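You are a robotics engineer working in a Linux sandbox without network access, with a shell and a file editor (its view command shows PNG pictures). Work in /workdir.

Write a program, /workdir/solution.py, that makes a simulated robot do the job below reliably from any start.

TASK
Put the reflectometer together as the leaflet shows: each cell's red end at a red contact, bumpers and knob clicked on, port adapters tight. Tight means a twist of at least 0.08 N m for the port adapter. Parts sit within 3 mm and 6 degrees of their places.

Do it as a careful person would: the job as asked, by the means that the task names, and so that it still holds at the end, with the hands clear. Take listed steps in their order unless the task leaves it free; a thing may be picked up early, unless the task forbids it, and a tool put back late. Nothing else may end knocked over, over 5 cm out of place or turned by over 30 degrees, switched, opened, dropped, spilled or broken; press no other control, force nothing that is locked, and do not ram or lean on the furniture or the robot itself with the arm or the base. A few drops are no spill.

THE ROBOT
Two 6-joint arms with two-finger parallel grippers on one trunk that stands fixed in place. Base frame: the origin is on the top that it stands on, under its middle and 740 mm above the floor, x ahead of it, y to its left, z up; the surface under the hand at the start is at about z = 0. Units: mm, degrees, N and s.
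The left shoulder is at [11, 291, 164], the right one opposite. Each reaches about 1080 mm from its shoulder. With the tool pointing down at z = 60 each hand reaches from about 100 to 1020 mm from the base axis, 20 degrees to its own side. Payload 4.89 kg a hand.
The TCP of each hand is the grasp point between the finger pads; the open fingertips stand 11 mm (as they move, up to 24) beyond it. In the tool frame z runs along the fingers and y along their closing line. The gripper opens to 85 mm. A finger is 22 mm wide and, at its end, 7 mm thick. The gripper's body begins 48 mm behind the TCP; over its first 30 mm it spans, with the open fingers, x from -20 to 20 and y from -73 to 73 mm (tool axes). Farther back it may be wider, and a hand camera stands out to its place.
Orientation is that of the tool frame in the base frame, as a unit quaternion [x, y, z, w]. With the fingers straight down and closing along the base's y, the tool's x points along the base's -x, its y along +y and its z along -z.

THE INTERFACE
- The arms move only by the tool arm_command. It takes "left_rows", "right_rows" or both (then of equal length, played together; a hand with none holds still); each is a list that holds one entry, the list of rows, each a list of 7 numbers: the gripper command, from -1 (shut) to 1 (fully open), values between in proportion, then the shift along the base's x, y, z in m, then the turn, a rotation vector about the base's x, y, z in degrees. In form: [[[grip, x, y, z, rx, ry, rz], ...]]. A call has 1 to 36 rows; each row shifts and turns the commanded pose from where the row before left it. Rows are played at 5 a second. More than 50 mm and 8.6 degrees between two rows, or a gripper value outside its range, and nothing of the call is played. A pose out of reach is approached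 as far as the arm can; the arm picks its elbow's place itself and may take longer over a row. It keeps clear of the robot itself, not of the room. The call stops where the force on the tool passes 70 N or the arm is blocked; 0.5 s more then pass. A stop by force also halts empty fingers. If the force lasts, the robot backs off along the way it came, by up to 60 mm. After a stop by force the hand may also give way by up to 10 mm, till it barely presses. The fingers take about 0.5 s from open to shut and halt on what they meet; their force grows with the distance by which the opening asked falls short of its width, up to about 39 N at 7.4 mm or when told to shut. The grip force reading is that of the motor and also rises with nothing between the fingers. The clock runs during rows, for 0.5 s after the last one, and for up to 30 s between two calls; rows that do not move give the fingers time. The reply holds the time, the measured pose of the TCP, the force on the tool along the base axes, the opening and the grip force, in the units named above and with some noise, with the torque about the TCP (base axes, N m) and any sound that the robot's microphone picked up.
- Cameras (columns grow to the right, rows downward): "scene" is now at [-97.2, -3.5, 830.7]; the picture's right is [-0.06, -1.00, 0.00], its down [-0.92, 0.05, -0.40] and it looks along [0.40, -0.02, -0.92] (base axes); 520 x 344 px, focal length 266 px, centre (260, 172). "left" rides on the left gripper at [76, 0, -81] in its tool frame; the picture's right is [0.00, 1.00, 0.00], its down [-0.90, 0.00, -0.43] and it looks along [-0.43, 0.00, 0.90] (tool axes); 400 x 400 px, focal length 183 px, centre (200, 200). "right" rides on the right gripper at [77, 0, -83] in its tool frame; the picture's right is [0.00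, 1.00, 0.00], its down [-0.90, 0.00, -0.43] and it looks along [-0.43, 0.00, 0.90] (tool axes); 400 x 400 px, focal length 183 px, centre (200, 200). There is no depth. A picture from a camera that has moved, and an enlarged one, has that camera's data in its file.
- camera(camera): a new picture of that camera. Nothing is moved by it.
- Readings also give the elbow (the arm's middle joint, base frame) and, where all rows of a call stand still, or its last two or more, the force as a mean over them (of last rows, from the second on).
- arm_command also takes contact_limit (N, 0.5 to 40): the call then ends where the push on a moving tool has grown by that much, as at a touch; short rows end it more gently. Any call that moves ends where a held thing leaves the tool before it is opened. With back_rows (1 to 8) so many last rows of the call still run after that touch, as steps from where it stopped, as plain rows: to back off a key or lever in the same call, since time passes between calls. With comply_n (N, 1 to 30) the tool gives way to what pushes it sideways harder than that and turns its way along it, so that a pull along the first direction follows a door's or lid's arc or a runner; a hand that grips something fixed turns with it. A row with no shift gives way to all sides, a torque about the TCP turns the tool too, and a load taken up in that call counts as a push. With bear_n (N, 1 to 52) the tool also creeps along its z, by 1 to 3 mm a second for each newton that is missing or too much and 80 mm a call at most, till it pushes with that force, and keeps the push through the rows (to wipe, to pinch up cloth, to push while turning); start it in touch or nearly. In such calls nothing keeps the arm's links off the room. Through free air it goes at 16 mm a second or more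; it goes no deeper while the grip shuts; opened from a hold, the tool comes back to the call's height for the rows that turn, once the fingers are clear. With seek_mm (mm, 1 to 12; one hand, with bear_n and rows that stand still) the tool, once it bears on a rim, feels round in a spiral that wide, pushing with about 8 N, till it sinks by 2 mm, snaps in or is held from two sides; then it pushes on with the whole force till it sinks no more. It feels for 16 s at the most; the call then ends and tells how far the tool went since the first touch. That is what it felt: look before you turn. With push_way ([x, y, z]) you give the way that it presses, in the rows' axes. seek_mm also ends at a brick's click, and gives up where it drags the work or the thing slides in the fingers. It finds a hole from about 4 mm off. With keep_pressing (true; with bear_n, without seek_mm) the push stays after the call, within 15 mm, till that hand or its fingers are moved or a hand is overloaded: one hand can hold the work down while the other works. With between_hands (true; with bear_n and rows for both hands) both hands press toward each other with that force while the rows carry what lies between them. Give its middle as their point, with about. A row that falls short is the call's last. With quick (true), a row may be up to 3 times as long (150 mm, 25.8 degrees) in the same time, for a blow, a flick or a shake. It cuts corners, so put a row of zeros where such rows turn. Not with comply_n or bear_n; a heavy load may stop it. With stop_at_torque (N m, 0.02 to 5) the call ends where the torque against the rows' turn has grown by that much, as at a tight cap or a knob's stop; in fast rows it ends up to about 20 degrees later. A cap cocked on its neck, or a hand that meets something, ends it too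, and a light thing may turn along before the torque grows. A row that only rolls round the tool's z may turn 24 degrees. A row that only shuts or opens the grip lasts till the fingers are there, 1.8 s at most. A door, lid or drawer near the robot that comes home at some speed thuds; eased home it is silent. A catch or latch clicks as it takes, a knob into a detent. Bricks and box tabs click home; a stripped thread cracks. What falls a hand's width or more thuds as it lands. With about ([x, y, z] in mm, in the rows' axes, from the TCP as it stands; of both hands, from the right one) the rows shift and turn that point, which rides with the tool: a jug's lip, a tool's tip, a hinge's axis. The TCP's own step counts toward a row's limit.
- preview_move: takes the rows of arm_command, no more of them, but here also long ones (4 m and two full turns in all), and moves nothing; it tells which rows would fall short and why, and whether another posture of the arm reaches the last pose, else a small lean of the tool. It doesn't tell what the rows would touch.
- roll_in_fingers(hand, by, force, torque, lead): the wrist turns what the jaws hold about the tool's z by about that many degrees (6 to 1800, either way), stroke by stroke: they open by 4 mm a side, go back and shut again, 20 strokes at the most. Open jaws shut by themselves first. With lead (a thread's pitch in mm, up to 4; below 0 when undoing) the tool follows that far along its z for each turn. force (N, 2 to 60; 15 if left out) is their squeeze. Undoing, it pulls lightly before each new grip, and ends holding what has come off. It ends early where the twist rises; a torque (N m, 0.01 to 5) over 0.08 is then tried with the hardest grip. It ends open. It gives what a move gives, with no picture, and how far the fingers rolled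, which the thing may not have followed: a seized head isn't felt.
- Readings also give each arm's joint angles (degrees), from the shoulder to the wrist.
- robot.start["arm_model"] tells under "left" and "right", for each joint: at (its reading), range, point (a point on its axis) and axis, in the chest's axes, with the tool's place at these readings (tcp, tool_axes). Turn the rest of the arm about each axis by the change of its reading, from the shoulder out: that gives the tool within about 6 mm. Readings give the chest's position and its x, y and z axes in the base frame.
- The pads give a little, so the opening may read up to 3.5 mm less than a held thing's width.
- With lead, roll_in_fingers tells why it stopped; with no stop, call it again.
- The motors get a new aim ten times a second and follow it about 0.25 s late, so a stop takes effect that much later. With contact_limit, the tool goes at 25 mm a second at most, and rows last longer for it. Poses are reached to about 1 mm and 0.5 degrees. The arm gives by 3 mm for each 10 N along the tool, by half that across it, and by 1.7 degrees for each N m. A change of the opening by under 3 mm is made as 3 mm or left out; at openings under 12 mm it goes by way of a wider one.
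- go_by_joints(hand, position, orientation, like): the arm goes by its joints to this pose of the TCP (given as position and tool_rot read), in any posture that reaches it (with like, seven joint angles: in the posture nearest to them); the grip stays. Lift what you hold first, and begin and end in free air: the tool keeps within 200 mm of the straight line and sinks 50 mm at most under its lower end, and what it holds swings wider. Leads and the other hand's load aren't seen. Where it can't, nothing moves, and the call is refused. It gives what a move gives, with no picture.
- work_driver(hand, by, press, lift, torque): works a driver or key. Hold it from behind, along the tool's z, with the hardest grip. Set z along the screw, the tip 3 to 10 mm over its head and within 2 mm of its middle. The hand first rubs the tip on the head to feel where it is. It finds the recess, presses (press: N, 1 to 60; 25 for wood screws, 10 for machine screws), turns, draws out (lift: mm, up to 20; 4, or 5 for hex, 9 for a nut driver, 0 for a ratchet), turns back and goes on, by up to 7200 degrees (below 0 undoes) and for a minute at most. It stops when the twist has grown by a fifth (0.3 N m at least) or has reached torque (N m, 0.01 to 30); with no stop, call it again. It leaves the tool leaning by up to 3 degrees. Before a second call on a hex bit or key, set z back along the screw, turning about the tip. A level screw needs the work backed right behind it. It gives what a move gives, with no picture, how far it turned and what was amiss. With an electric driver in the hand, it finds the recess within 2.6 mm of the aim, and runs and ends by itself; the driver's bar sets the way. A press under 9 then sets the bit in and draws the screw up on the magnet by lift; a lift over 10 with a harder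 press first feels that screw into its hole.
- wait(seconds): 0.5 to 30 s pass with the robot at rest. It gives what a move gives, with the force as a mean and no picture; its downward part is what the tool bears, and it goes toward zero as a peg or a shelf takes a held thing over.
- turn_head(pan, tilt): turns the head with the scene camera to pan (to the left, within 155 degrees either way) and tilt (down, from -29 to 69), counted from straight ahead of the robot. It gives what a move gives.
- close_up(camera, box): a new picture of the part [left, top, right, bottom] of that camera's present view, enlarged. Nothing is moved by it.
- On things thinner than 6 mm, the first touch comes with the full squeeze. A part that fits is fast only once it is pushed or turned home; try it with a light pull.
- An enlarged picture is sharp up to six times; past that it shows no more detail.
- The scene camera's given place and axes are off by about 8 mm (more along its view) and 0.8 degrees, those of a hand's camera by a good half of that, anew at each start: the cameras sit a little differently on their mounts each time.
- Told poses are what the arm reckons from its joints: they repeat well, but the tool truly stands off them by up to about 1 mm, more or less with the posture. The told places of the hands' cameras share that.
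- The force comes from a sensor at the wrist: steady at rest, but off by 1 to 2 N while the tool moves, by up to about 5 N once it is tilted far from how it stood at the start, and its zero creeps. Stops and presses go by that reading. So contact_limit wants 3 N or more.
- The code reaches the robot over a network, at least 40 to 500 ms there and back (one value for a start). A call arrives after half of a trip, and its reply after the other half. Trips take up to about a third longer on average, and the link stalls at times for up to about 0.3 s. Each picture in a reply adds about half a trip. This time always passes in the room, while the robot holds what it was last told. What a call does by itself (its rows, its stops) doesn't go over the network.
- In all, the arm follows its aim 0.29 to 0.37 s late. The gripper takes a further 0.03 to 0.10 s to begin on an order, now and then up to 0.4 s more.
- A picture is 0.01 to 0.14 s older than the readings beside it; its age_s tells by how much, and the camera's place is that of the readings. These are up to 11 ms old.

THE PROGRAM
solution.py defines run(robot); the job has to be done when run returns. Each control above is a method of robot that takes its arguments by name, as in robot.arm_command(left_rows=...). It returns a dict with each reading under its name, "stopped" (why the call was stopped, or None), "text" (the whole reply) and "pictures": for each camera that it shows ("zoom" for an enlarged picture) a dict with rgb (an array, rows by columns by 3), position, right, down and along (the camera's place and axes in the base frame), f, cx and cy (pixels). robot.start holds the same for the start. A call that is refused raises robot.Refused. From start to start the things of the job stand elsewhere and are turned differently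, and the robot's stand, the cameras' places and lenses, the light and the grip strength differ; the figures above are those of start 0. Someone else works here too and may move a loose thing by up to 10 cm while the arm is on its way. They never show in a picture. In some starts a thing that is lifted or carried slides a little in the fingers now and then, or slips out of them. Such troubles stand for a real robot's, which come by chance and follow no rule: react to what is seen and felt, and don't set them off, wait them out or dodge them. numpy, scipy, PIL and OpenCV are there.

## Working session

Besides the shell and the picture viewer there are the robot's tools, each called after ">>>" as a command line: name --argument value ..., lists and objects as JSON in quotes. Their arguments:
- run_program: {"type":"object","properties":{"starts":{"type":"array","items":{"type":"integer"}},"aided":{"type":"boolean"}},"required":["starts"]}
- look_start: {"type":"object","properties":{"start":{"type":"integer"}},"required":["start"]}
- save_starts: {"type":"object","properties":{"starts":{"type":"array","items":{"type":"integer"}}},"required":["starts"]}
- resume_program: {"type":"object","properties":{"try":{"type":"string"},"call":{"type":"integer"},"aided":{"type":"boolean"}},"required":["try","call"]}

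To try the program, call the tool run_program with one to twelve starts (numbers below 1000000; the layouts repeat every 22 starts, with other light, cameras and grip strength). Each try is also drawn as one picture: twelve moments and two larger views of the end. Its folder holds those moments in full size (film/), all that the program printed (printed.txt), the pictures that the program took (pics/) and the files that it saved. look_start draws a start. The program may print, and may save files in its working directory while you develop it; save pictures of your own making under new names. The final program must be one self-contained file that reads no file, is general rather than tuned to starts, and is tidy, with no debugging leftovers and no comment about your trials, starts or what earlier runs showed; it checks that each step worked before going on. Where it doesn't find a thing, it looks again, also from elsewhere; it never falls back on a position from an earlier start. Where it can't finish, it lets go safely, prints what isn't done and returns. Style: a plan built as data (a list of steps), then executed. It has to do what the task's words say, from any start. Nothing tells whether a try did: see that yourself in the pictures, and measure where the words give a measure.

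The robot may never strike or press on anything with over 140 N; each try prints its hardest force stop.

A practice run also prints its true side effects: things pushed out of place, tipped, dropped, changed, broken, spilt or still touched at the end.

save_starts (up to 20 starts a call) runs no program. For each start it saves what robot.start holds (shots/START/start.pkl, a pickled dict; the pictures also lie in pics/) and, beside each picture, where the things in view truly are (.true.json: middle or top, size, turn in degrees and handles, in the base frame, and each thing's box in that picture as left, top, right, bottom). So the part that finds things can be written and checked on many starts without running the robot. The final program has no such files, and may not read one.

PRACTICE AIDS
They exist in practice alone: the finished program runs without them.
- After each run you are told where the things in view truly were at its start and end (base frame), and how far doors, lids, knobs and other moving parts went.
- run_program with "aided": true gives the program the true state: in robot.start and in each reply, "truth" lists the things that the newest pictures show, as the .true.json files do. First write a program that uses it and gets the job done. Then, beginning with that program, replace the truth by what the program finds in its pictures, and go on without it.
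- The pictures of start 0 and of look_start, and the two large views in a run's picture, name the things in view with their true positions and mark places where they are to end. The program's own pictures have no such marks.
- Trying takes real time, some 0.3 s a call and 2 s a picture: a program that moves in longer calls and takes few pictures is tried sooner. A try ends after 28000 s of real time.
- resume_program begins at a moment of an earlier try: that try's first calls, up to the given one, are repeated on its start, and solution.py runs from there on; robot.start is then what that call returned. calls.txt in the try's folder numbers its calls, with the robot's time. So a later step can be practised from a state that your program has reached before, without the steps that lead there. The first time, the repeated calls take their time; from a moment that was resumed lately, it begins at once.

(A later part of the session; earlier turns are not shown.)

```bash
cd /workdir && cat src/58_scout*
```

```text
# --------------------------------------------------------------------------- looking

class Scout:
    """Keeps the bench's list of things true, with the cameras of the head and of the hands."""

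    def __init__(self, rig, bench, planner):
        self.rig, self.bench, self.planner, self.phantoms = rig, bench, planner, []

    def is_phantom(self, thing):
        """Whether a closer look has twice failed to show such a thing at that place."""
        return thing.count_in([other for other in self.phantoms if other.kind is thing.kind]) > 1

    def doubt(self, thing):
        """Strikes a thing from the list, so that it is looked for anew."""
        self.bench.loose.remove(thing)
        self.phantoms.append(thing)
        raise Lost(f"the {thing.kind.name} does not lie as it seemed to", thing.pose[:3, 3])

    def list_loose(self, chart):
        """Lists what a chart shows of the things that are missing, and stands those on a holder on its floor."""
        bench = self.bench
        for kind in LOOSE:
            if bench.missing(kind) > 0:
                found = [thing for thing in find_loose(chart, kind, bench.things) if not self.is_phantom(thing)]
                bench.loose += found[:bench.missing(kind)]
        for thing, holder in itertools.product(bench.loose, repeat=2):
            if holder.kind in (TRAY, STAND) and thing.kind.radius < 40:
                floor = holder.kind.solids[0].points.max(0)
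                if np.all(abs((inv(holder.pose) @ thing.pose)[:2, 3]) < floor[:2]):
                    sight = chart.view.eye - thing.pose[:3, 3]
                    thing.pose = shifted(thing.pose, sight * (floor[2] - thing.pose[2, 3]) / sight[2])

    def survey(self):
        """Finds everything anew with the head's camera, the arms out of its way."""
        rig, bench = self.rig, self.bench
        for arm in sorted(rig.arms, key=lambda each: each.aim[2, 3]):
            self.planner.park(arm)
        rig.call("turn_head", pan=0, tilt=64)
        view = rig.overview()
        kind = bench.work.kind if bench.work else BACK
        leaflet, shell = find_leaflet(view), find_shell(Chart(view, WORK_AREA), kind, bench.work)
        note("survey", leaflet, shell)  #DEV
        if leaflet is None or shell is None:
            raise Setback("the leaflet and the back shell were not both found")
        bench.leaflet, bench.work = Thing(LEAFLET, leaflet), Thing(kind, at(*shell[:2, 3], 0, yaw_of(shell)))
        if not all(arm.calibrated for arm in rig.arms):
            for arm in reversed(rig.arms):
                self.calibrate(arm)
            rig.mount = inv(view.told) @ bench.work.pose @ inv(shell) @ view.pose
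            view.set_mount(rig.mount)
            leaflet = find_leaflet(view)
            if leaflet is not None:
                bench.leaflet.pose = leaflet
        earlier, bench.loose = bench.loose, []
        self.list_loose(Chart(view, bench.leaflet.pose[:2, 3] + BEFORE_LEAFLET))
        for thing in earlier:
            if bench.missing(thing.kind.part) > 0 and not thing.count_in(bench.loose):
                bench.loose.append(thing)
        note("missing", [(k.name, bench.missing(k)) for k in LOOSE if bench.missing(k)])  #DEV

    def calibrate(self, arm):
        """Finds how a hand's camera sits on its mount, by looking at the back shell from three sides."""
        work, views, poses = self.bench.work, [], []
        arm.mount = np.eye(4)
        heading = arm.posture(shifted(DOWN, work.pose[:3, 3]))[0]
        for roll, height in ((-105, 130), (0, 180), (105, 130)):
            tool = at(*work.pose[:2, 3], height, heading + roll * arm.side) @ at(x=30) @ DOWN
            self.planner.travel(arm, max((shifted(tool, [x, 0, 0]) for x in (0, 25, 50, 75)),
                                         key=lambda each: min(self.planner.room(arm, each), 35)))
            views.append(arm.look(work.cloud, 20))
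            pose, _ = sweep(views[-1], work.kind.solids, poses[-1] if poses else work.pose, (), 40, 3, 18)
            pose, merit = confirm(views[-1], work.kind, pose, (), True)
            note("calibration view", pose, merit)  #DEV
            if merit < 0.4:
                raise Setback(f"the {arm.name} camera did not find the back shell")
            poses.append(pose)
        system = np.vstack([np.c_[-view.pose[:3, :3], np.eye(3)[:, :2]] for view in views])
        *shift, x, y = np.linalg.lstsq(system, np.concatenate([pose[:3, 3] for pose in poses]), rcond=None)[0]
        for view in views:
            view.set_mount(at(*shift))
        pose = at(x, y, 0, yaw_of(poses[1]))
        for reach in (3.0, 1.5):
            pose, support, _, mount = fit(views, work.kind.solids, pose, reach=reach, mount_freedom=(5, 5, 5, 1, 1, 1))
        note("calibrated", arm.name, pose, support, mount[:3, 3], spin_of(mount))  #DEV
        if support < 0.6:
            raise Setback(f"the {arm.name} camera's views of the back shell disagree")
        work.pose, arm.mount, arm.calibrated = pose, mount, True

    def look_round(self, point, part):
        """Looks down on the bench round a point with a hand's camera, and closely at what might be the part."""
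        tools = [at(point[0] + back, point[1], 210, yaw) @ at(x=30) @ DOWN for yaw in range(0, 360, 30)
                 for back in ([-60] if point[0] > 400 else [0, 90] if point[0] < 250 else [0])]
        arm, tool = self.planner.easiest(tools, 85, self.bench.obstacles(above=100))
        arm.set_opening(85)
        self.planner.travel(arm, tool)
        view = arm.look([(point[0] + x, point[1] + y, 0) for x, y in corners_of(130, 130)])
        chart, things = Chart(view, np.add(point[:2], [[-200], [200]])), self.bench.things
        spots = [thing.pose[:3, 3] for thing in find_loose(chart, part, things)] + chart.strangers(part, things)
        spots = [spot for index, spot in enumerate(spots) if self.bench.is_under(spot)
                 and all(norm((spot - other)[:2]) > 14 for other in spots[:index])]
        note("spots", *spots)  #DEV
        best = [], 0.6
        for spot in spots[:5]:
            with contextlib.suppress(Setback):
                best = best if best[1] > 0.85 else likeliest([best, self.examine(spot, part)])[0]
        self.bench.loose += best[0]

    def examine(self, point, part):
        """Looks at a point from two sides for a part that may lie there anyhow; gives what is found and its merit."""
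        bench, planner, views = self.bench, self.planner, []
        tools = [at(*point[:2], 10, yaw) @ frame(spin([0, lean, 0])) @ at(z=bench.ceiling + 20 + part.radius) @ DOWN
                 for yaw in range(0, 360, 20) for lean in (0, 30)]
        arm, tool = planner.easiest(tools, 85, bench.obstacles(above=60))
        arm.set_opening(85)
        for pose in (planner.lookout(arm, tool, Thing(part, at(*point))), tool):
            planner.travel(arm, pose)
            views.append(arm.look([point], 1.4 * part.radius + 24))
        for thing, merit in find_fallen(views, part, point, bench.bodies()):
            thing.kind = right_way_up(views[0], thing)
            if bench.could_lie(thing) and not self.is_phantom(thing):
                note("examined", part.name, part.lies.index(thing.kind), thing.pose, merit); [show(v.badly_lit(point), thing.kind.solids, thing.pose) for v in views]  #DEV
                thing.level(views[0].eye)
                return [thing], merit
        return [], 0.0

    def search(self, part, point=None):
        """Looks for one more of a kind of part: round a point, with the head, then all over with the hands."""
        middle, missing = self.bench.leaflet.pose[1, 3], self.bench.missing(part)
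        spots = [self.bench.work.pose[:3, 3]] + [(x, middle + y * way) for x, way in ((150, 1), (410, -1))
                                                 for y in range(-390, 391, 260)]
        looks = [functools.partial(self.look_round, point, part)] * (point is not None) + [self.survey]
        for look in looks + [functools.partial(self.look_round, spot, part) for spot in spots]:
            with contextlib.suppress(Setback):
                look()
            if self.bench.missing(part) < missing:
                return
        self.phantoms = []
        raise Setback(f"no {part.name} was found")

    def sight(self, arm, thing):
        """Measures a loose thing with a hand's camera, and gives the view."""
        kind, others = thing.kind, self.bench.bodies(thing)
        view = arm.look(thing.cloud, 16)
        view = view.badly_lit(thing.pose[:3, 3]) if thing.askew else view
        pose, _ = sweep(view, kind.solids, thing.pose, others, 14, kind.period and 5, 12 * kind.large)
        pose, merit = confirm(view, kind, pose, others, kind.large or kind is CELL)
        note("sighted", kind.name, pose, merit, "off", (pose - thing.pose)[:3, 3]); show(view, kind.solids, pose, others)  #DEV
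        if merit < (0.3 if thing.askew else 0.4) or right_way_up(view, Thing(kind, pose)) is not kind:
            self.doubt(thing)
        thing.pose, thing.seen_close = pose, True
        return view

    def sight_again(self, arm, thing, first):
        """Checks from a second side that a thing still lies where a first view showed it, and finds its height."""
        kind, others = thing.kind, self.bench.bodies(thing)
        view = arm.look(thing.cloud, 8)
        view = view if first.well_lit else view.badly_lit(thing.pose[:3, 3])
        tilt = 4 if kind in (CELL, BOARD, FRONT) or thing.askew else 0
        freedom = kind.freedom((3, 3, 4), (tilt, tilt, 3))
        pose = likeliest(fit([first, view], kind.solids, thing.pose, others, freedom, reach) for reach in (4, 1.5))[0][0]
        support = fit([view], kind.solids, pose, others, kind.freedom((1, 1, 0), (0, 0, 1))).support
        note("again", kind.name, pose, support, "off", (pose - thing.pose)[:3, 3]); show(view, kind.solids, pose, others)  #DEV
        if support < 0.3:
            self.doubt(thing)
        thing.pose = pose
        thing.level(first.eye)

    def find_work(self, arm):
        """Measures where the work stands; if it has been moved, finds it again."""
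        work = self.bench.work
        view, others = arm.look(work.cloud, 5), self.bench.bodies(work) + ([arm.load.body] if arm.held else [])
        starts = [sweep(view, work.kind.solids, work.pose, others, *limits)[0] for limits in ((6, 2), (24, 5))]
        result = likeliest(fit([view], work.kind.solids, at(*pose[:2, 3], 0, yaw_of(pose)), others,
                               (5, 5, 0.3, 0.1, 0.1, 3)) for pose in starts)[0]
        note("work", result.pose, result.support, result.edges); show(view, work.kind.solids, result.pose, others)  #DEV
        if result.support < 0.32:
            self.planner.failures.append((arm, arm.aim))
            self.survey()
            raise Setback("the work was not where it had been")
        work.pose = at(*result.pose[:3, 3], yaw_of(result.pose))

    def find_hold(self, arm):
        """Measures how the part sits in the fingers."""
        pads = at(z=tip_reach(arm.width) - 6)
        solids, others = [solid.moved(inv(pads) @ arm.hold) for solid in arm.held.solids], self.bench.bodies()
        pose, twist = arm.pose @ pads, float(arm.held.period > 0)
        view = arm.look(arm.load.cloud, 10).badly_lit(pose[:3, 3])
        best = fit([view], solids, pose, others, (0.8, 1, 0.4, 0.5 * twist, 2 * twist, twist))
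        note("in hand", arm.held.name, best.support, best.edges, (inv(pose) @ best.pose)[:3, 3], spin_of(inv(pose) @ best.pose)); show(view, solids, best.pose, others)  #DEV
        if best.support < 0.6:
            slid = find_slid(view, solids, pose, others, twist)
            note("slid?", slid.support, slid.edges, (inv(pose) @ slid.pose)[:3, 3], spin_of(inv(pose) @ slid.pose)); show(view, solids, slid.pose, others)  #DEV
            best = slid if slid.support > max(1.47 * best.support, 0.5) else best
        if best.support > 0.35:
            arm.hold = inv(arm.pose) @ best.pose @ inv(pads) @ arm.hold

    def check_seat(self, arm, step, thing):
        """Makes sure that a thing which should lie in a step's seat is seen to do so."""
        self.find_work(arm)
        kind, others = thing.kind, self.bench.bodies(thing)
        seat = min(self.bench.seats_of(step), key=lambda each: norm(spin_of(each @ inv(thing.pose)))) @ at(z=step.rest)
        view, freedom = arm.look(thing.cloud, 8), kind.freedom((2, 2, 0.2), (0.6, 0.6, 3))
        pose, support, _, _ = likeliest(fit([each], kind.solids, seat, others, freedom, 2.5)
                                        for each in (view, view.badly_lit(seat[:3, 3])))[0]
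        aside, _, angle = self.bench.misfit(step, pose)
        note("inspect", kind.name, inv(seat) @ pose, support, "likeness", likeness(view, kind.solids, pose, others)); show(view, kind.solids, pose, others)  #DEV
        if support < 0.45 or likeness(view, kind.solids, pose, others) < 0.5 or aside > 2.6 or angle > 3:
            self.bench.loose.remove(thing)
            raise Lost(f"the {kind.name} does not seem to lie in its seat", seat[:3, 3])
        thing.pose = pose
```

```bash
cd /workdir && cat src/60_job*; cat dev/harness.py
```

```text
# --------------------------------------------------------------------------- the job

ATTEMPTS = 20
# The arm ignores very small steps, so exact poses are always approached along these offsets.
RUN_UP = [(4, -4, 8), (2, -2, 8), (0, 0, 6), (0, 0, 3), (0, 0, 1.5), (0, 0, 0), (0, 0, 0)]
TIGHT = 0.14
# A picture that shows nothing of use may also end in a numerical error.
MISHAPS = (Setback, ArithmeticError, LookupError, ValueError, cv2.error)


class Job:
    """Carries out the steps of the plan."""

    def __init__(self, robot):
        self.rig = Rig(robot)
        self.bench = Bench(self.rig.arms)
        self.planner = Planner(self.rig, self.bench)
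        self.scout = Scout(self.rig, self.bench, self.planner)

    # ---- taking a part and letting it go

    def take(self, thing, step, detour):
        """Looks at a thing from close by and picks it up; gives the pick that was used."""
        planner, view, looked_from = self.planner, None, None
        thing.tries += 1
        for _ in range(12 if thing.tries < 6 else 0):
            pick = planner.best_pick(thing, step, detour)
            if pick is None:
                break
            arm, tool = pick.arm, thing.pose @ pick.grasp
            note("pick", thing.kind.name, thing.pose, arm.name, pick.grip, "lie", thing.kind.part.lies.index(thing.kind), pick.direct, pick.cost, arm.posture(tool), "room", planner.room(arm, tool))  #DEV
            arm.set_opening(pick.grip.width + pick.grip.spare)
            lookout = [planner.lookout(arm, tool, thing)] * (looked_from is not arm)
            if not planner.allows(arm, *lookout, planner.backed_off(tool), tool):
                continue
            if lookout:
                planner.travel(arm, *lookout)
                view, looked_from = self.scout.sight(arm, thing), arm
                continue
            planner.failures.append((arm, tool))
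            planner.travel(arm, planner.backed_off(tool))
            self.scout.sight_again(arm, thing, view)
            self.close_on(thing, pick)
            planner.failures.pop()
            return pick
        if thing.tries > 2:
            self.scout.doubt(thing)
        raise Setback(f"no hand can get at the {thing.kind.name}")

    def close_on(self, thing, pick):
        arm, tool = pick.arm, thing.pose @ pick.grasp
        if not (arm.creep(tool @ at(z=-28), 5, 5) and arm.creep(tool, 3, 4)):
            raise Setback(f"the fingers met something on their way down to the {thing.kind.name}")
        opening = arm.jaws(0)
        if not -4.5 < opening - pick.grip.width < 2:
            arm.jaws(max(opening, pick.grip.width) + pick.grip.spare)
            raise Setback(f"the fingers shut to {opening} mm on the {thing.kind.name}")
        self.bench.loose.remove(thing)
        short = (inv(arm.pose) @ tool)[:3, 3] * [1, 0, 1]
        arm.held, arm.hold, arm.width = pick.kind, at(*short) @ pick.hold, pick.grip.width

    def let_go(self, arm, spare=4.5):
        """Opens the fingers and lifts the hand; gives the thing that was left behind."""
        thing, arm.held = arm.load, None
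        self.bench.loose.append(thing)
        arm.jaws(max(arm.width + spare, arm.reading("opening")))
        for pose in self.planner.way_out(arm):
            arm.go(pose, pace=25)
        return thing

    def bring(self, arm, options):
        """The first of (cost, place) options that the robot agrees the arm can bring its load to."""
        for _, place in options[:10]:
            tool = place @ inv(arm.hold)
            if self.planner.allows(arm, self.planner.hover(tool, arm.held, arm.hold), tool):
                return place
        raise Setback(f"the {arm.name} hand cannot bring the {arm.held.name} there")

    def hover_over(self, arm, place):
        self.planner.travel(arm, self.planner.hover(place @ inv(arm.hold), arm.held, arm.hold))

    def set_down(self, arm, step):
        """Puts what an arm holds on a free place, from where it can be taken better."""
        place = self.bring(arm, self.planner.clearing(arm, step))
        note("set down at", place)  #DEV
        self.hover_over(arm, place)
        self.scout.find_hold(arm)
        self.hover_over(arm, place)
        tool = place @ inv(arm.hold)
        if arm.creep(shifted(tool, UP * 5), 5, 5):
            arm.creep(shifted(tool, -UP * 3), 1.2, 3)
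        if (arm.pose - tool)[2, 3] > 9:
            self.planner.failures.append((arm, tool))
            raise Setback(f"something is in the way where the {arm.held.name} was to be set down")
        thing = self.let_go(arm, 8)
        if tilt_of(place) > 4 or place[2, 3] > 4:
            self.scout.doubt(thing)

    # ---- putting a part in its seat

    def settle(self, arm, goal):
        """Brings the tool from above to a pose in free air as exactly as it goes; tells whether it got there."""
        trim = np.zeros(3)
        if not arm.creep(shifted(goal, RUN_UP[0]), 5, 5):
            return False
        for _ in range(3):
            if not arm.play([shifted(goal, trim + offset) for offset in RUN_UP], contact_limit=5):
                return False
            miss = (goal - arm.pose)[:3, 3] * [1, 1, 0]
            note("trim", miss, spin_of(goal @ inv(arm.pose)))  #DEV
            if norm(miss) < 0.35:
                break
            trim += 0.8 * miss
        return True

    def line_up(self, arm, step, turn):
        """Holds the part over its seat and measures both; gives the tool's pose with the part seated."""
        def seat():
            return self.bench.seat_of(step) @ turn

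        self.hover_over(arm, self.planner.beside(arm, seat()) if arm.held is FRONT else seat())
        self.scout.find_work(arm)
        self.hover_over(arm, seat())
        self.scout.find_hold(arm)
        self.hover_over(arm, seat())
        return seat() @ inv(arm.hold)

    def lower(self, arm, step, goal, may_seek):
        """Lowers the held part until it rests, feeling round on a rim if it may; tells whether it is deep enough."""
        def proud():
            return (arm.pose - goal)[2, 3] - step.rest

        allowed = min((step.depth - step.rest) / 2, 2.4)
        if (self.settle(arm, shifted(goal, UP * (step.depth + 2.5)))
                and arm.creep(shifted(arm.aim, -UP * (step.depth + 8)), 1.2, 4)):
            note("proud", -9.9)  #DEV
            return False
        note("proud", proud(), (arm.pose - goal)[:2, 3])  #DEV
        if may_seek and allowed < proud() < step.depth + 5:
            sank = "sank" in (arm.bear(7, 2, seek_mm=5)["stopped"] or "")
            allowed += 2 * (sank and not step.kind.period)
            note("sought", proud(), sank, (arm.pose - goal)[:2, 3])  #DEV
        return proud() < allowed

    def insert(self, arm, step):
        """Puts the held part into its seat; tells whether it came to rest there, level and deep enough."""
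        kind, bench = arm.held, self.bench
        options = self.planner.deliveries(arm, arm.load, arm.hold, arm.width, bench.seats_of(step))
        turn = inv(bench.seat_of(step)) @ self.bring(arm, options)
        for trial in range(3):
            goal = self.line_up(arm, step, turn)
            if self.lower(arm, step, goal, trial > 0 or not kind.period):
                if kind.period:
                    self.scout.find_hold(arm)
                note("misfit", np.array(bench.misfit(step, arm.load.pose)))  #DEV
                if bench.misfit(step, arm.load.pose)[2] < (2.5 if kind.period and kind is not CELL else 5):
                    return True
        self.planner.failures.append((arm, goal))
        return False

    # ---- making a part fast

    def feel(self, step, thing):
        """Touches the top of a part in its seat with the shut fingertips; gives the arm and the seated tool's pose."""
        top = self.bench.seat_of(step) @ at(z=thing.kind.size[2] + tip_reach(0))
        arm, tool = self.planner.easiest([top @ at(yaw=yaw) @ DOWN for yaw in range(0, 360, 15)], 0,
                                         self.bench.near(thing.pose, thing.kind, thing))
        self.planner.travel(arm, self.planner.backed_off(tool))
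        arm.jaws(0)
        if arm.creep(shifted(tool, UP * 6), 4, 4):
            arm.creep(shifted(tool, -UP * 4), 1.2, 4)
        note("felt", (arm.pose - tool)[:3, 3])  #DEV
        return arm, tool

    def click(self, step, thing):
        """Presses a part home."""
        arm, home = self.feel(step, thing)
        for force in (30, 42):
            if not -2.5 < (arm.pose - home)[2, 3] < step.rest + 2.5:
                break
            heard = arm.bear(force, 6).get("heard")
            arm.play([shifted(home, UP * 5)] * 2)
            arm.creep(shifted(home, -UP * 4), 1.2, 4)
            note("pressed", heard, (arm.pose - home)[:3, 3])  #DEV
            if (arm.pose - home)[2, 3] < (2.0 if heard else 1.2 if force > 30 else -np.inf):
                return
        raise Setback(f"the {thing.kind.name} has not clicked on")

    def screw(self, step, thing):
        """Turns a part that sits on its thread until it is tight."""
        grip, seat = thing.kind.grips[0], self.bench.seat_of(step)
        tools = [shifted(seat, [*(thing.pose - seat)[:2, 3], step.rest]) @ grasp_pose(thing.kind, grip, yaw)
                 for yaw in range(0, 360, 15)]
        arm, tool = self.planner.easiest(tools, grip.width + 9, self.bench.near(thing.pose, thing.kind, thing))
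        arm.set_opening(grip.width + 9)
        self.planner.travel(arm, self.planner.backed_off(tool))
        if not (self.settle(arm, shifted(tool, UP * 18)) and arm.creep(shifted(arm.aim, -UP * 18), 3, 4)):
            raise Setback(f"the fingers met something on their way down to the {thing.kind.name}")
        for _ in range(3):
            reply = arm.yielding("roll_in_fingers", hand=arm.name, by=1080, force=20, torque=TIGHT, lead=1)
            note("rolled", reply["text"][:300].replace("\n", " | "))  #DEV
            if "rose to the torque" in reply["text"]:
                arm, home = self.feel(step, thing)
                if abs((arm.pose - home)[2, 3]) < 1.8:
                    return
                break
        raise Setback(f"the {thing.kind.name} has not come tight")

    # ---- a whole step

    def choose(self, step, last_known):
        """The loose part to use for a step; one that has got lost is looked for first."""
        def candidates():
            return [thing for thing in bench.loose if thing.kind.part is step.kind]

        bench = self.bench
        if last_known is not None or not candidates():
            self.scout.search(step.kind, last_known)
        return min(candidates(), key=lambda thing: (not bench.is_at_seat(step, thing), thing.tries // 3,
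                                                    not thing.seen_close, norm((thing.pose - bench.work.pose)[:2, 3])))

    def attempt(self, step, last_known, detour, regrip):
        """Takes a step on from wherever its part is; tells whether the step is done."""
        if not all(arm.calibrated for arm in self.rig.arms):
            self.scout.survey()
        arm = next((arm for arm in self.rig.arms if arm.held), None)
        if arm is None:
            thing = self.choose(step, last_known)
            if thing.seen_close and self.bench.is_at_seat(step, thing):
                return self.finish(step, thing)
            pick = self.take(thing, step, detour)
            arm, regrip = pick.arm, not pick.direct
        if regrip or arm.held is not step.kind or not self.insert(arm, step):
            self.set_down(arm, step)
            return False
        if step.finish == "screw":
            arm.yielding("roll_in_fingers", hand=arm.name, by=300, force=20, lead=1)
        thing = self.let_go(arm)
        self.scout.check_seat(arm, step, thing)
        return self.finish(step, thing)

    def finish(self, step, thing):
        """Makes a part that lies in its seat fast. A large one may have hidden things where it lay."""
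        if step.finish:
            getattr(self, step.finish)(step, thing)
        self.bench.fit(step, thing)
        if thing.kind.large:
            with contextlib.suppress(Setback):
                self.scout.survey()
        return True

    def perform(self, step):
        """Tries a step until it is done, and tells whether it is."""
        last_known, troubles = None, 0
        self.planner.forget_failures()
        for count in range(ATTEMPTS):
            try:
                if self.attempt(step, last_known, 14 + 10 * count, troubles > 1):
                    return True
                last_known, troubles = None, 0
            except MISHAPS as setback:
                print(f"Trying again: {setback}.")
                note("SETBACK", setback if isinstance(setback, Setback) else "CRASH " + __import__("traceback").format_exc())  #DEV
                last_known = setback.point if isinstance(setback, Lost) else None
                troubles = troubles + 1 if any(arm.held for arm in self.rig.arms) else 0
        return False

    def stand_clear(self, step):
        """Sets down whatever is still held and takes both hands away."""
        for arm in self.rig.arms:
            for _ in range(3):
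                with contextlib.suppress(*MISHAPS):
                    if arm.held:
                        self.set_down(arm, step)
                    self.planner.park(arm)


def run(robot):
    robot = Spy(robot)  #DEV
    job, steps = Job(robot), list(PLAN)
    steps = steps[restore(job):]  #DEV
    while steps and job.perform(steps[0]):
        steps.pop(0)
        checkpoint(job, steps)  #DEV
    job.stand_clear((steps or PLAN)[0])
    last_look(job)  #DEV
    print("Not fitted: " + ", ".join(step.kind.name for step in steps) if steps else "The reflectometer is together.")
import pickle, time, os
_T0 = time.time()
_N = [0]
_PICS = [0]
def _fmt(a):
    if isinstance(a, np.ndarray) and a.shape == (4, 4):
        return "<%.2f %.2f %.2f y%.2f t%.2f>" % (*a[:3, 3], yaw_of(a), tilt_of(a))
    if isinstance(a, np.ndarray):
        return "[" + " ".join("%.2f" % v for v in a.ravel()) + "]"
    if isinstance(a, (float, np.floating)):
        return "%.2f" % a
    if isinstance(a, Grip):
        return "grip(%g,%g,y%g,w%g)" % (a.x, a.y, a.yaw, a.width)
    return str(a)
def note(*a):
    with open("log.txt", "a") as f:
        print(*[_fmt(x) for x in a], file=f)
class Spy:
    def __init__(s, r):
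        s.r, s.start, s.Refused = r, r.start, r.Refused
    def __getattr__(s, name):
        def call(**k):
            _N[0] += 1
            try:
                r = getattr(s.r, name)(**k)
            except s.Refused as e:
                note("    #%d" % _N[0], name, "REFUSED", e)
                raise
            h = k.get("hand") or ("left" if "left_rows" in k else "right" if "right_rows" in k else None)
            o = {a: b for a, b in k.items() if not a.endswith("_rows") and a not in ("hand", "push_way")}
            if name == "preview_move":
                note("    #%d" % _N[0], "preview", r["text"][:200])
            elif h:
                known = ("left", "right", "time", "chest", "head", "text", "pictures", "stopped", "truth")
                extra = {a: b for a, b in r.items() if not a.startswith(known)}
                note("    #%d" % _N[0], "t%.0f/%.0f" % (r["time"], time.time() - _T0), h[0], len(k.get(h + "_rows", [[]])[0]), o or "", r[h + "_position"], "F", r[h + "_wrist_force"], "Tz", r[h + "_wrist_torque"][2],
                     "o", r[h + "_opening"], r[h + "_finger_force"], r["stopped"] or "", extra or "")
            if "truth" in r and r.get("pictures"):
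                s.truth = r["truth"]
            return r
        return call
def record(arm, picture, view):
    _PICS[0] += 1
    if view is not None:
        view.number = _N[0]
    os.makedirs("rec", exist_ok=True)
    d = dict(picture, rgb=cv2.imencode(".png", np.clip(picture["rgb"], 0, 255).astype(np.uint8))[1])
    if arm:
        d.update(mount=arm.mount, gain=arm.gain, tool=arm.pose, opening=arm.reading("opening"), held=arm.held and arm.held.name, hold=arm.hold, hand=arm.name)
    if _JOB:
        d["state"] = _state(_JOB[0])
    pickle.dump(d, open("rec/%04d.pkl" % _N[0], "wb"))
def show(view, solids, pose, others=()):
    im = (255 * (np.clip(view.rgb, 0, 255) / 255) ** .8).astype(np.uint8)
    o = likeliest_outline(view, solids, pose, others, 0.8)
    if len(o.points):
        px = view.project(carry(pose, o.points)); t, f = o.match(pose, .6)
        ok = f & (norm(t - px, axis=1) < 1.6 * np.maximum(.7, .25 * o.scale))
        for p, a in zip(px, ok):
            cv2.circle(im, tuple(np.round(p * 8).astype(int)), 6, (0, 255, 0) if a else (255, 0, 255), -1, cv2.LINE_AA, 3)
    os.makedirs("fit", exist_ok=True)
    name = "fit/%04d" % getattr(view, "number", _N[0])
    while os.path.exists(name + ".jpg"):
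        name += "b"
    cv2.imwrite(name + ".jpg", im[..., ::-1])
    note("      shown", name)
_JOB = []
def _state(job):
    b = job.bench
    return dict(leaflet=b.leaflet and b.leaflet.pose, work=b.work and b.work.pose, loose=[(t.kind.name, t.pose, t.seen_close) for t in b.loose],
                fitted=[(t.kind.name, t.pose) for t in b.fitted], mount=job.rig.mount,
                arms=[(a.mount, a.gain, a.calibrated, a.aim, a.grip, a.held and a.held.name, a.hold) for a in job.rig.arms])
def checkpoint(job, steps):
    n = len(job.bench.fitted)
    note("=== step", n, steps and steps[0].kind.name, "call", _N[0], "cpu", time.process_time())
    pickle.dump(_state(job), open("state_%02d.pkl" % n, "wb"))
    if STOP and n > STOP:
        steps.clear()
def load_state(job, s):
    kinds, b = {k.name: k for k in LOOSE + [BACK]}, job.bench
    kinds["board stand"] = STAND
    b.leaflet = Thing(LEAFLET, s["leaflet"])
    b.fitted = [Thing(kinds[n], p) for n, p in s["fitted"]]
    b.work = Thing(Kind("work", [so.moved(p.pose) for p in b.fitted for so in p.kind.solids], "orange", 360), s["work"], True)
    b.loose = [Thing(kinds[n], p, c) for n, p, c in s["loose"]]
    job.rig.mount = s["mount"]
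    for a, v in zip(job.rig.arms, s["arms"]):
        a.mount, a.gain, a.calibrated, a.aim, a.grip = v[:5]
        a.held, a.hold = v[5] and kinds[v[5]], v[6]
def restore(job):
    _JOB.append(job)
    if not RESUME or job.rig.state["time"] < 5:
        return 0
    s = pickle.load(open(RESUME, "rb"))
    load_state(job, s.get("state", s))
    if "state" in s:
        for a in job.rig.arms:
            a.aim = a.pose
            if a.held: a.width = min((g.width for g in a.held.grips), key=lambda w: abs(w - a.reading("opening")))
    return len(job.bench.fitted) - 1
def snap(arm, name, box=None):
    if box: p = arm.rig.call("close_up", camera=arm.name, box=box)["pictures"]["zoom"]
    else: p = arm.rig.call("camera", camera=arm.name)["pictures"][arm.name]
    cv2.imwrite(name + ".png", np.asarray(p["rgb"])[..., ::-1])
    pickle.dump(dict(p, mount=arm.mount, gain=arm.gain, tool=arm.pose, opening=arm.reading("opening")), open(name + ".pkl", "wb"))
def measure(arm, tag):
    v = arm.look(carry(arm.pose @ arm.hold, arm.held.cloud), 6)
    res = []
    for b in (-12, -8, -4, 0, 4, 8, 12):
        p = arm.pose @ at(z=20) @ frame(spin([0, b, 0])) @ at(z=-20) @ arm.hold
        r = fit([v.shrunk(2)], arm.held.solids, p, (), (3, 3, 3, 5, 5, 5), 5)
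        res.append(fit([v], arm.held.solids, r.pose, (), (3, 3, 3, 5, 5, 5), 2))
    r = max(res, key=lambda r: r.support)
    note(tag, r.support, inv(arm.pose @ arm.hold) @ r.pose, spin_of(inv(arm.pose @ arm.hold) @ r.pose), arm.reading("wrist_torque"))
    show(v, arm.held.solids, r.pose)
def last_look(job):
    if job.bench.leaflet and not STOP:
        v = job.rig.overview()
        p = find_leaflet(v)
        note("END leaflet", "GONE" if p is None else "%.0f %.0f" % (p[0, 3], yaw_of(p)))
```

```bash
cd /workdir && sed -n 250,260p src/40_survey.py; echo ------; cat tmp/t27.py; echo ------; cat tmp/t29.py; echo ------; cat tmp/t35.py; echo -----; cat dev/off.py; cat dev/ed.py; cat after st dl fx; ls runs | tail -40
```

```text
    top, fine, trials = views[0], [view.badly_lit(point) for view in views], []
    fine = [view.shrunk(float(view.scale(point)) / 2) for view in fine]
    muted = [view.muted(others) for view in fine]
    for kind in part.lies:
        for start, freedom in rough_poses(muted, kind, point):
            starts = start, sweep(fine[0], kind.solids, start, (), 8, kind.period and 300 / kind.radius)[0]
            pose = likeliest(fit(fine, kind.solids, each, (), freedom) for each in starts)[0].pose
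            if carry(pose, kind.cloud)[:, 2].min() > -5:
                support = np.mean([fit([view], kind.solids, pose, (), kind.freedom((0.5,) * 3, (1,) * 3), 1.2).support
                                   for view in fine])
                clear = len(Outline(fine[0], kind.solids, shifted(pose, UP * 2), others).points)
------
"""find_hold regression: t27.py out.pkl"""
exec(open('tmp/t23.py').read().split("if __name__")[0])
import multiprocessing as mp, collections
class A: pass
def cases():
    out=[]
    for r in sorted(glob.glob('runs/025_*')):
        L=open(r+'/log.txt').read().splitlines(); first=True
        for i,l in enumerate(L):
            if l.startswith('pick'): first='lie 0' in l
            if l.startswith('in hand') and first: out.append((r,re.search(r'fit/(\d+)',L[i+1])[1])); first=False
    return out
def do(c):
    global note
    notes=[]; note=lambda *a: notes.append(a)
    v,d=load('%s/rec/%s.pkl'%c)
    arm=A(); arm.held=KINDS[d['held']]; arm.width=min((g.width for g in arm.held.grips),key=lambda w:abs(w-d['opening']))
    arm.hold=d['hold']; arm.pose=d['tool']; arm.load=Thing(arm.held,arm.pose@arm.hold); arm.look=lambda *a:v
    sc=A(); sc.bench=A(); sc.bench.bodies=lambda:state_bodies(d['state'])
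    Scout.find_hold(sc,arm)
    return c,arm.held.name,notes[0][2],notes[-1][1] if len(notes)>1 else 0,inv(d['hold'])@arm.hold
if __name__=='__main__':
    with mp.Pool(2) as P: R=P.map(do,cases())
    pickle.dump(R,open(sys.argv[1],'wb'))
    S=collections.defaultdict(list)
    for x in R: S[x[1]].append(x[2])
    for k,v in S.items(): print('%-16s'%k,np.sort(v)[:7],'med %.2f'%np.median(v))
    if len(sys.argv)>2:
        D=collections.defaultdict(list)
        for a,b in zip(pickle.load(open(sys.argv[2],'rb')),R):
            ch=inv(a[4])@b[4]; D[a[1]].append(norm(ch[:2,3]))
            if norm(ch[:3,3])>1.0 or norm(spin_of(ch))>2: print(a[0][0][5:],a[0][1],a[1],'old %.2f %.2f'%a[2:4],_fmt(a[4]),'new %.2f %.2f'%b[2:4],_fmt(b[4]))
        print({k:round(np.median(v),2) for k,v in D.items()})
------
exec(open('tmp/t27.py').read().split("def do(")[0])
def do(c):
    v,d=load('%s/rec/%s.pkl'%c); k=KINDS[d['held']]; w=min((g.width for g in k.grips),key=lambda w:abs(w-d['opening']))
    pads=at(z=tip_reach(w)-6); sol=[s.moved(inv(pads)@d['hold']) for s in k.solids]; o=state_bodies(d['state']); pose=d['tool']@pads; tw=float(k.period>0)
    b=v.badly_lit(pose[:3,3]); f=fit([b],sol,pose,o,(0.8,1,.4,.5*tw,2*tw,tw)); s=find_slid(b,sol,pose,o,tw)
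    L=open(c[0]+'/log.txt').read().split('fit/'+c[1])[-1]; L=L.split('\n===')[0]
    out=re.findall(r'\n((?:proud|sought) .*)',L)[:2]
    P=lambda r:((r.pose@inv(pads)@d['hold'])-(d['tool']@d['hold']))[:3,3]
    old=[x for x in OLD if x[0]==c][0][4]; oldw=((d['tool']@d['hold']@old)-(d['tool']@d['hold']))[:3,3]
    return s.support-f.support,'%s:%s %-7s %.2f %.2f used %s plain %s slid %s %s'%(c[0][-2:],c[1],k.name[:7],f.support,s.support,np.round(oldw,1),np.round(P(f)[:2],1),np.round(P(s),1),' '.join(out).replace('True','').replace('proud','p'))
OLD=pickle.load(open('tmp/hold_old.pkl','rb'))
with mp.Pool(2) as P: R=P.map(do,cases())
for g,s in sorted(R,reverse=True):
    if g>.09 or 'sought' in s: print(re.sub(' +',' ',s))
------
import glob,re,sys
for r in sorted(glob.glob('runs/%s*'%sys.argv[1])):
    L=open(r+'/log.txt').read().splitlines(); h='?'; out={'r':[],'l':[]}
    for i,l in enumerate(L):
        m=re.match(r'\s+#\d+ t\S+ ([rl]) ',l)
        if m: h=m[1]
        m=re.match(r'in hand ([a-z ]+) (\S+) \d+ \[(\S+) (\S+) (\S+)\]',l)
        if m: out[h].append('%s%.1f'%(''.join(w[0] for w in m[1].split())[-2:],float(m[4]))+('?' if float(m[2])<.5 else ''))
    print(r[9:],'R',' '.join(out['r'][:22]),'| L',' '.join(out['l'][:8]))
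    print('     ',[l[11:].split('>')[1] for l in L if l.startswith('calibrated')])
-----
"""offline helpers"""
import sys, pickle, glob, os
sys.path.insert(0,'/workdir')
import numpy as np, cv2
src=''.join(open(f).read()+'\n\n' for f in sorted(glob.glob('/workdir/src/*.py')))
exec(compile(src,'allsrc','exec'))
open('/workdir/tmp/allsrc.py','w').write(src)
RESUME=None; STOP=0
exec(open('/workdir/dev/harness.py').read())
def note(*a): print(*[_fmt(x) for x in a])
_show=show
def show(*a): pass
def load(f):
    d=pickle.load(open(f,'rb'))
    if d['rgb'].ndim<3: d['rgb']=cv2.imdecode(d['rgb'],1)
    if 'mount' in d:
        v=View(d,d['mount'],d['gain'] if d['gain'] is not None else 1.0); v.robot=[(hand_solids(d['opening']),d['tool'])]
    else:
        v=View(d,np.eye(4)); v=View(d,np.eye(4),white_balance(v))
    return v,d
def overlay(view, solids, pose, others=(), k=2):
    im = (255 * (np.clip(view.rgb, 0, 255) / 255) ** .8).astype(np.uint8)
    im = cv2.resize(im,None,fx=k,fy=k,interpolation=cv2.INTER_CUBIC)
    o = likeliest_outline(view, solids, pose, others, 0.8)
    if len(o.points):
        px = view.project(carry(pose, o.points)); t, f = o.match(pose, .6)
        ok = f & (norm(t - px, axis=1) < 1.6 * np.maximum(.7, .25 * o.scale))
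        for p, a in zip((px+.5)*k-.5, ok):
            cv2.circle(im, tuple(np.round(p * 8).astype(int)), 8, (0, 255, 0) if a else (255, 0, 255), -1, cv2.LINE_AA, 3)
    return im
def save(ims,cols=3,out='/workdir/tmp/m.png'):
    h=max(i.shape[0] for i in ims); w=max(i.shape[1] for i in ims); cols=min(cols,len(ims))
    M=np.zeros((h*-(-len(ims)//cols),w*cols,3),np.uint8)
    for n,i in enumerate(ims): M[n//cols*h:n//cols*h+i.shape[0],n%cols*w:n%cols*w+i.shape[1]]=i
    cv2.imwrite(out,M[...,::-1])
def fitpar(make,par,views,pose,freedom,mf,its=4,fixed=(),pervw=True,search=1.5):
    par=dict(par);keys=[k for k in par if k not in fixed]
    for it in range(its):
        r=fit(views,make(par),pose,(),freedom,mount_freedom=mf);pose=r.pose
        rows=[];ms=[];ws=[]
        alt=[make({**par,k:par[k]+1e-4}) for k in keys];sol=make(par)
        for v in views:
            o=Outline(v,sol,pose,())
            if not len(o.points): continue
            t,f=o.match(pose,search if it<its/2 else .7);m,J=edge_equations(o,pose,t)
            eye=carry(inv(pose),v.eye);D=[]
            for a in alt:
                P=np.vstack([s.edges(eye)[0] for s in a]);d=(P[o.index]-o.points)/1e-4
                d[norm(d,axis=1)>5]=0
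                D.append(np.sum(d*J[:,:3],1))
            rows.append(np.c_[J,np.array(D).T]);ms.append(m);ws.append(f*o.strength*np.minimum(o.scale,4)**2)
        J=np.vstack(rows)*np.r_[freedom,mf,[1.5]*len(keys)];m=np.concatenate(ms);w0=np.concatenate(ws);x=np.zeros(J.shape[1])
        for lim in (1,.7,.5,.3,.3):
            w=w0/(1+((m-J@x)/lim)**2)**2
            H=J.T@(J*w[:,None])+np.eye(J.shape[1]);x=np.linalg.solve(H,J.T@(w*m))
        x=x*np.r_[freedom,mf,[1.5]*len(keys)];sd=np.sqrt(np.diag(np.linalg.inv(H)))[12:]*1.5
        for k,d in zip(keys,x[12:]): par[k]+=d
        pose=nudged(pose,x[:6]);mount=r.mount@frame(spin(x[9:12]),x[6:9])
        if any(mf):
            for v in views: v.set_mount(mount)
    print('support',round(r.support,2),r.edges,'pose',pose[:3,3],round(yaw_of(pose),2),round(tilt_of(pose),2),'mount',mount[:3,3],spin_of(mount))
    print(', '.join(f'{k}={par[k]:.2f}'+('?' if s>.25 else '') for k,s in zip(keys,sd)))
    return par,pose,mount
np.set_printoptions(precision=2,suppress=True,linewidth=200)
import re
KINDS={k.name:k for k in LOOSE+[BACK]}
def state_bodies(s, skip=None):
    out=[([so.moved(p) for n,p in s['fitted'] for so in KINDS[n].solids], s['work'])]
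    return out+[(KINDS[n].solids,p) for n,p,c in s['loose'] if skip is None or norm((p-skip)[:2,3])>12]
def gather(name, runs):
    """(view, pose, others, tag) for each logged look at a kind"""
    out=[]
    for r in runs:
        r=glob.glob('/workdir/runs/%s*'%r)[0]; L=open(r+'/log.txt').read().splitlines()
        for i,l in enumerate(L):
            if re.match('(sighted|in hand|inspect) .*'+name,l):
                n=re.search(r'fit/(\d+)',L[i+1]).group(1); v,d=load(r+'/rec/%s.pkl'%n); s=d['state']
                kn=re.match(r'(?:sighted|in hand|inspect) ([a-z ]*[a-z])',l).group(1)
                if l.startswith('in hand'): p=d['tool']@d['hold']
                else:
                    x,y,z,yaw=map(float,re.search(r'<(\S+) (\S+) (\S+) y(\S+)',l).groups()); p=at(x,y,0,yaw)
                    if l.startswith('inspect'):
                        st=PLAN[len(s['fitted'])-1]; w=s['work']; p=at(*w[:2,3],0,yaw_of(w))@dict(s['fitted'])[st.base.name]@st.seat@at(0,0,0,yaw)
                out.append((v,p,state_bodies(s,p if l.startswith('sighted') else None),kn,l.split()[0]))
    return out
def fitdims(make,par,data,its=6,free=(3,3,.3,.1,.1,3),fixed=()):
    par=dict(par);keys=[k for k in par if k not in fixed];poses=[d[1] for d in data]
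    for it in range(its):
        rows=[];ms=[];ws=[];sup=[]
        for j,(v,_,others,kn,tag) in enumerate(data):
            sol=make(par,kn); r=fit([v],sol,shifted(poses[j],UP*(data[j][1]-poses[j])[2,3]),others,free); poses[j]=pose=r.pose; sup.append(r.support)
            o=Outline(v,sol,pose,others)
            if not len(o.points): continue
            t,f=o.match(pose,1.3 if it<its/2 else .6);m,J=edge_equations(o,pose,t)
            eye=carry(inv(pose),v.eye);D=[]
            for k in keys:
                P=np.vstack([s.edges(eye)[0] for s in make({**par,k:par[k]+1e-4},kn)]);d=(P[o.index]-o.points)/1e-4
                d[norm(d,axis=1)>5]=0; D.append(np.sum(d*J[:,:3],1))
            A=np.zeros((len(m),6*len(data)));A[:,6*j:6*j+6]=J[:,:6]*free*[1,1,.3,1,1,1]
            rows.append(np.c_[np.array(D).T*1.5,A]);ms.append(m);ws.append(f*o.strength*np.minimum(o.scale,4)**2)
        J=np.vstack(rows);m=np.concatenate(ms);w0=np.concatenate(ws);x=np.zeros(J.shape[1])
        for lim in (1,.7,.5,.3,.3):
            w=w0/(1+((m-J@x)/lim)**2)**2;H=J.T@(J*w[:,None])+np.eye(J.shape[1]);x=np.linalg.solve(H,J.T@(w*m))
        sd=np.sqrt(np.diag(np.linalg.inv(H)))*1.5
        for k,d in zip(keys,x*1.5): par[k]+=d
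    print('support',np.array(sup),'dz',np.array([(p-d[1])[2,3] for p,d in zip(poses,data)]))
    print(', '.join(f'{k}={par[k]:.2f}'+('?' if s>.25 else '') for k,s in zip(keys,sd)))
    return par,[overlay(d[0],make(par,d[3]),p,d[2],1) for d,p in zip(data,poses)]
os.path.exists('/workdir/tmp/m.png') and os.remove('/workdir/tmp/m.png')
def offjob(rec):
    """a Job in the state of a recorded picture, without a robot"""
    class R:
        start=pickle.load(open(sorted(glob.glob('/workdir/shots/*/start.pkl'))[0],'rb')); Refused=KeyError
        def preview_move(s,**k): return {'text':''}
        def camera(s,camera): return {'pictures':{camera:s.start['pictures'].get('left') or s.start['pictures']['right']}}
    job=Job(R()); d=pickle.load(open(rec,'rb')); load_state(job,d.get('state',d))
    for a in job.rig.arms:
        if a.held: a.width=min((g.width for g in a.held.grips),key=lambda w:abs(w-d['opening']))
    return job,d
def sub(f,a,b):
    f=[g for g in __import__('glob').glob('/workdir/src/*.py') if f in g][0] if '/' not in f else f
    s=open(f).read(); assert s.count(a)==1,(f,a,s.count(a)); open(f,'w').write(s.replace(a,b))
def between_marks(f,a,b,new):
    f=[g for g in __import__('glob').glob('/workdir/src/*.py') if f in g][0] if '/' not in f else f
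    s=open(f).read(); assert s.count(a)==1,(a,s.count(a)); i=s.index(a); j=s.index(b,i) if b else len(s); open(f,'w').write(s[:i]+new+s[j:])
#!/bin/bash
# after RUN REC : build for resuming right after a drop
n=$(python3 -c "import pickle;print(len(pickle.load(open('runs/$1/rec/%04d.pkl'%$2,'rb'))['state']['fitted']))")
python3 build.py dev resume=runs/$1/rec/$(printf %04d $2).pkl stop=$n patch=tmp/after.py; echo stop $n
#!/bin/bash
# st run step [n] : condensed log of a step, with picture numbers
d=$(ls -d /workdir/runs/$1 | head -1)
if [ $2 = 1 ]; then r="1,/=== step 2 /p"; else r="/=== step $2 /,/=== step $(($2+1)) /p"; fi
sed -n "$r" $d/log.txt | grep -v 'candidate\|preview every' | sed -e ':a;N;$!ba;s/\n *shown fit\// @/g' | sed -e 's/ the force on the tool changed by as much as was asked.*got/ TOUCH/; s/; the commanded pose is now the measured one//; s/stopped in row/row/; s/(\(left\|right\) hand)://' -e "s/{'contact_limit': \([0-9.]*\)}/lim\1/; s/, / /g; s/ Tz [-0-9.]*//; s#/[0-9]* \([lr]\) # \1#; s/^ *//" | grep -E -v "${X:-^$}" | cut -c1-${W:-170} | head -${3:-60}
#!/bin/bash
# dl run : compact drop log
python3 - "$@" <<'P'
import sys,re,glob
f=sorted(glob.glob('/workdir/runs/%s*/log.txt'%sys.argv[1]),key=len)[0]
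L=open(f).read().splitlines(); best=None; out=[]
for i,l in enumerate(L):
    s=l.strip()
    if s.startswith('fallen?'):
        m=float(s.split('>')[1].split()[2])
        if best is None or m>best[0]: best=(m,s)
        continue
    if best and not s.startswith('mark'):
        if not s.startswith('examined'): out.append('  none, best '+best[1])
        else: s+=' m%.2f'%best[0]
        best=None
    if s.startswith('pick'): s=re.sub(r' \[.*','',s); s=re.sub(r'<.*>','',s)
    if re.match('sighted|again',s): s=re.sub(r' off.*','',s)
    if s.startswith('in hand'): s=re.sub(r' \[.*','',s)
    if s.startswith('spots'): s='spots %d'%s.count('[')
    if re.match('DROPPED|RECOVERED|GAVE|NOT F|SETBACK|examined|sighted|again|set down|spots|in hand|pick|proud|sought|inspect|===|pressed',s) and 'on purpose' not in s:
        if i+1<len(L) and 'shown' in L[i+1]: s+=' @'+L[i+1].split('/')[-1]
        s=re.sub(r'port adapter|\w+ key cap|jog knob|corner bumper|\w+ module','',s) if not re.match('DROP|===|SETB',s) else s
        s=re.sub(r'(?<=[ <yt])(-?\d+\.\d)\d(?=[^<]*>)',r'\1',s)
        if s.startswith('pick') and out and out[-1].startswith('sighted') or not s.startswith('pick'): out.append(s)
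print(' | '.join(out).replace('| DROPPED','\nDROPPED').replace('| ===','\n===').replace('  ',' '))
P
#!/bin/bash
# fx cols scale run:start:pic ...
c=$1; s=$2; shift 2; fs=""; rm -f /workdir/tmp/m.png
for a in "$@"; do IFS=: read r n p <<< "$a"; fs="$fs /workdir/runs/${r}_start$n/fit/$p.jpg"; done
python3 /workdir/mont.py /workdir/tmp/m.png $c $s $fs
023_start20
023_start21
024_start16
025_start22
025_start23
025_start25
025_start27
025_start28
025_start30
025_start39
025_start42
025_start46
025_start48
025_start51
025_start53
026_start42
027_start42
028_start42
029_start14
029_start15
029_start19
029_start2
029_start20
029_start4
029_start7
029_start9
030_start19
031_start20
032_start0
032_start1
032_start10
032_start11
032_start12
032_start13
032_start2
032_start4
032_start5
032_start6
032_start8
032_start9
```

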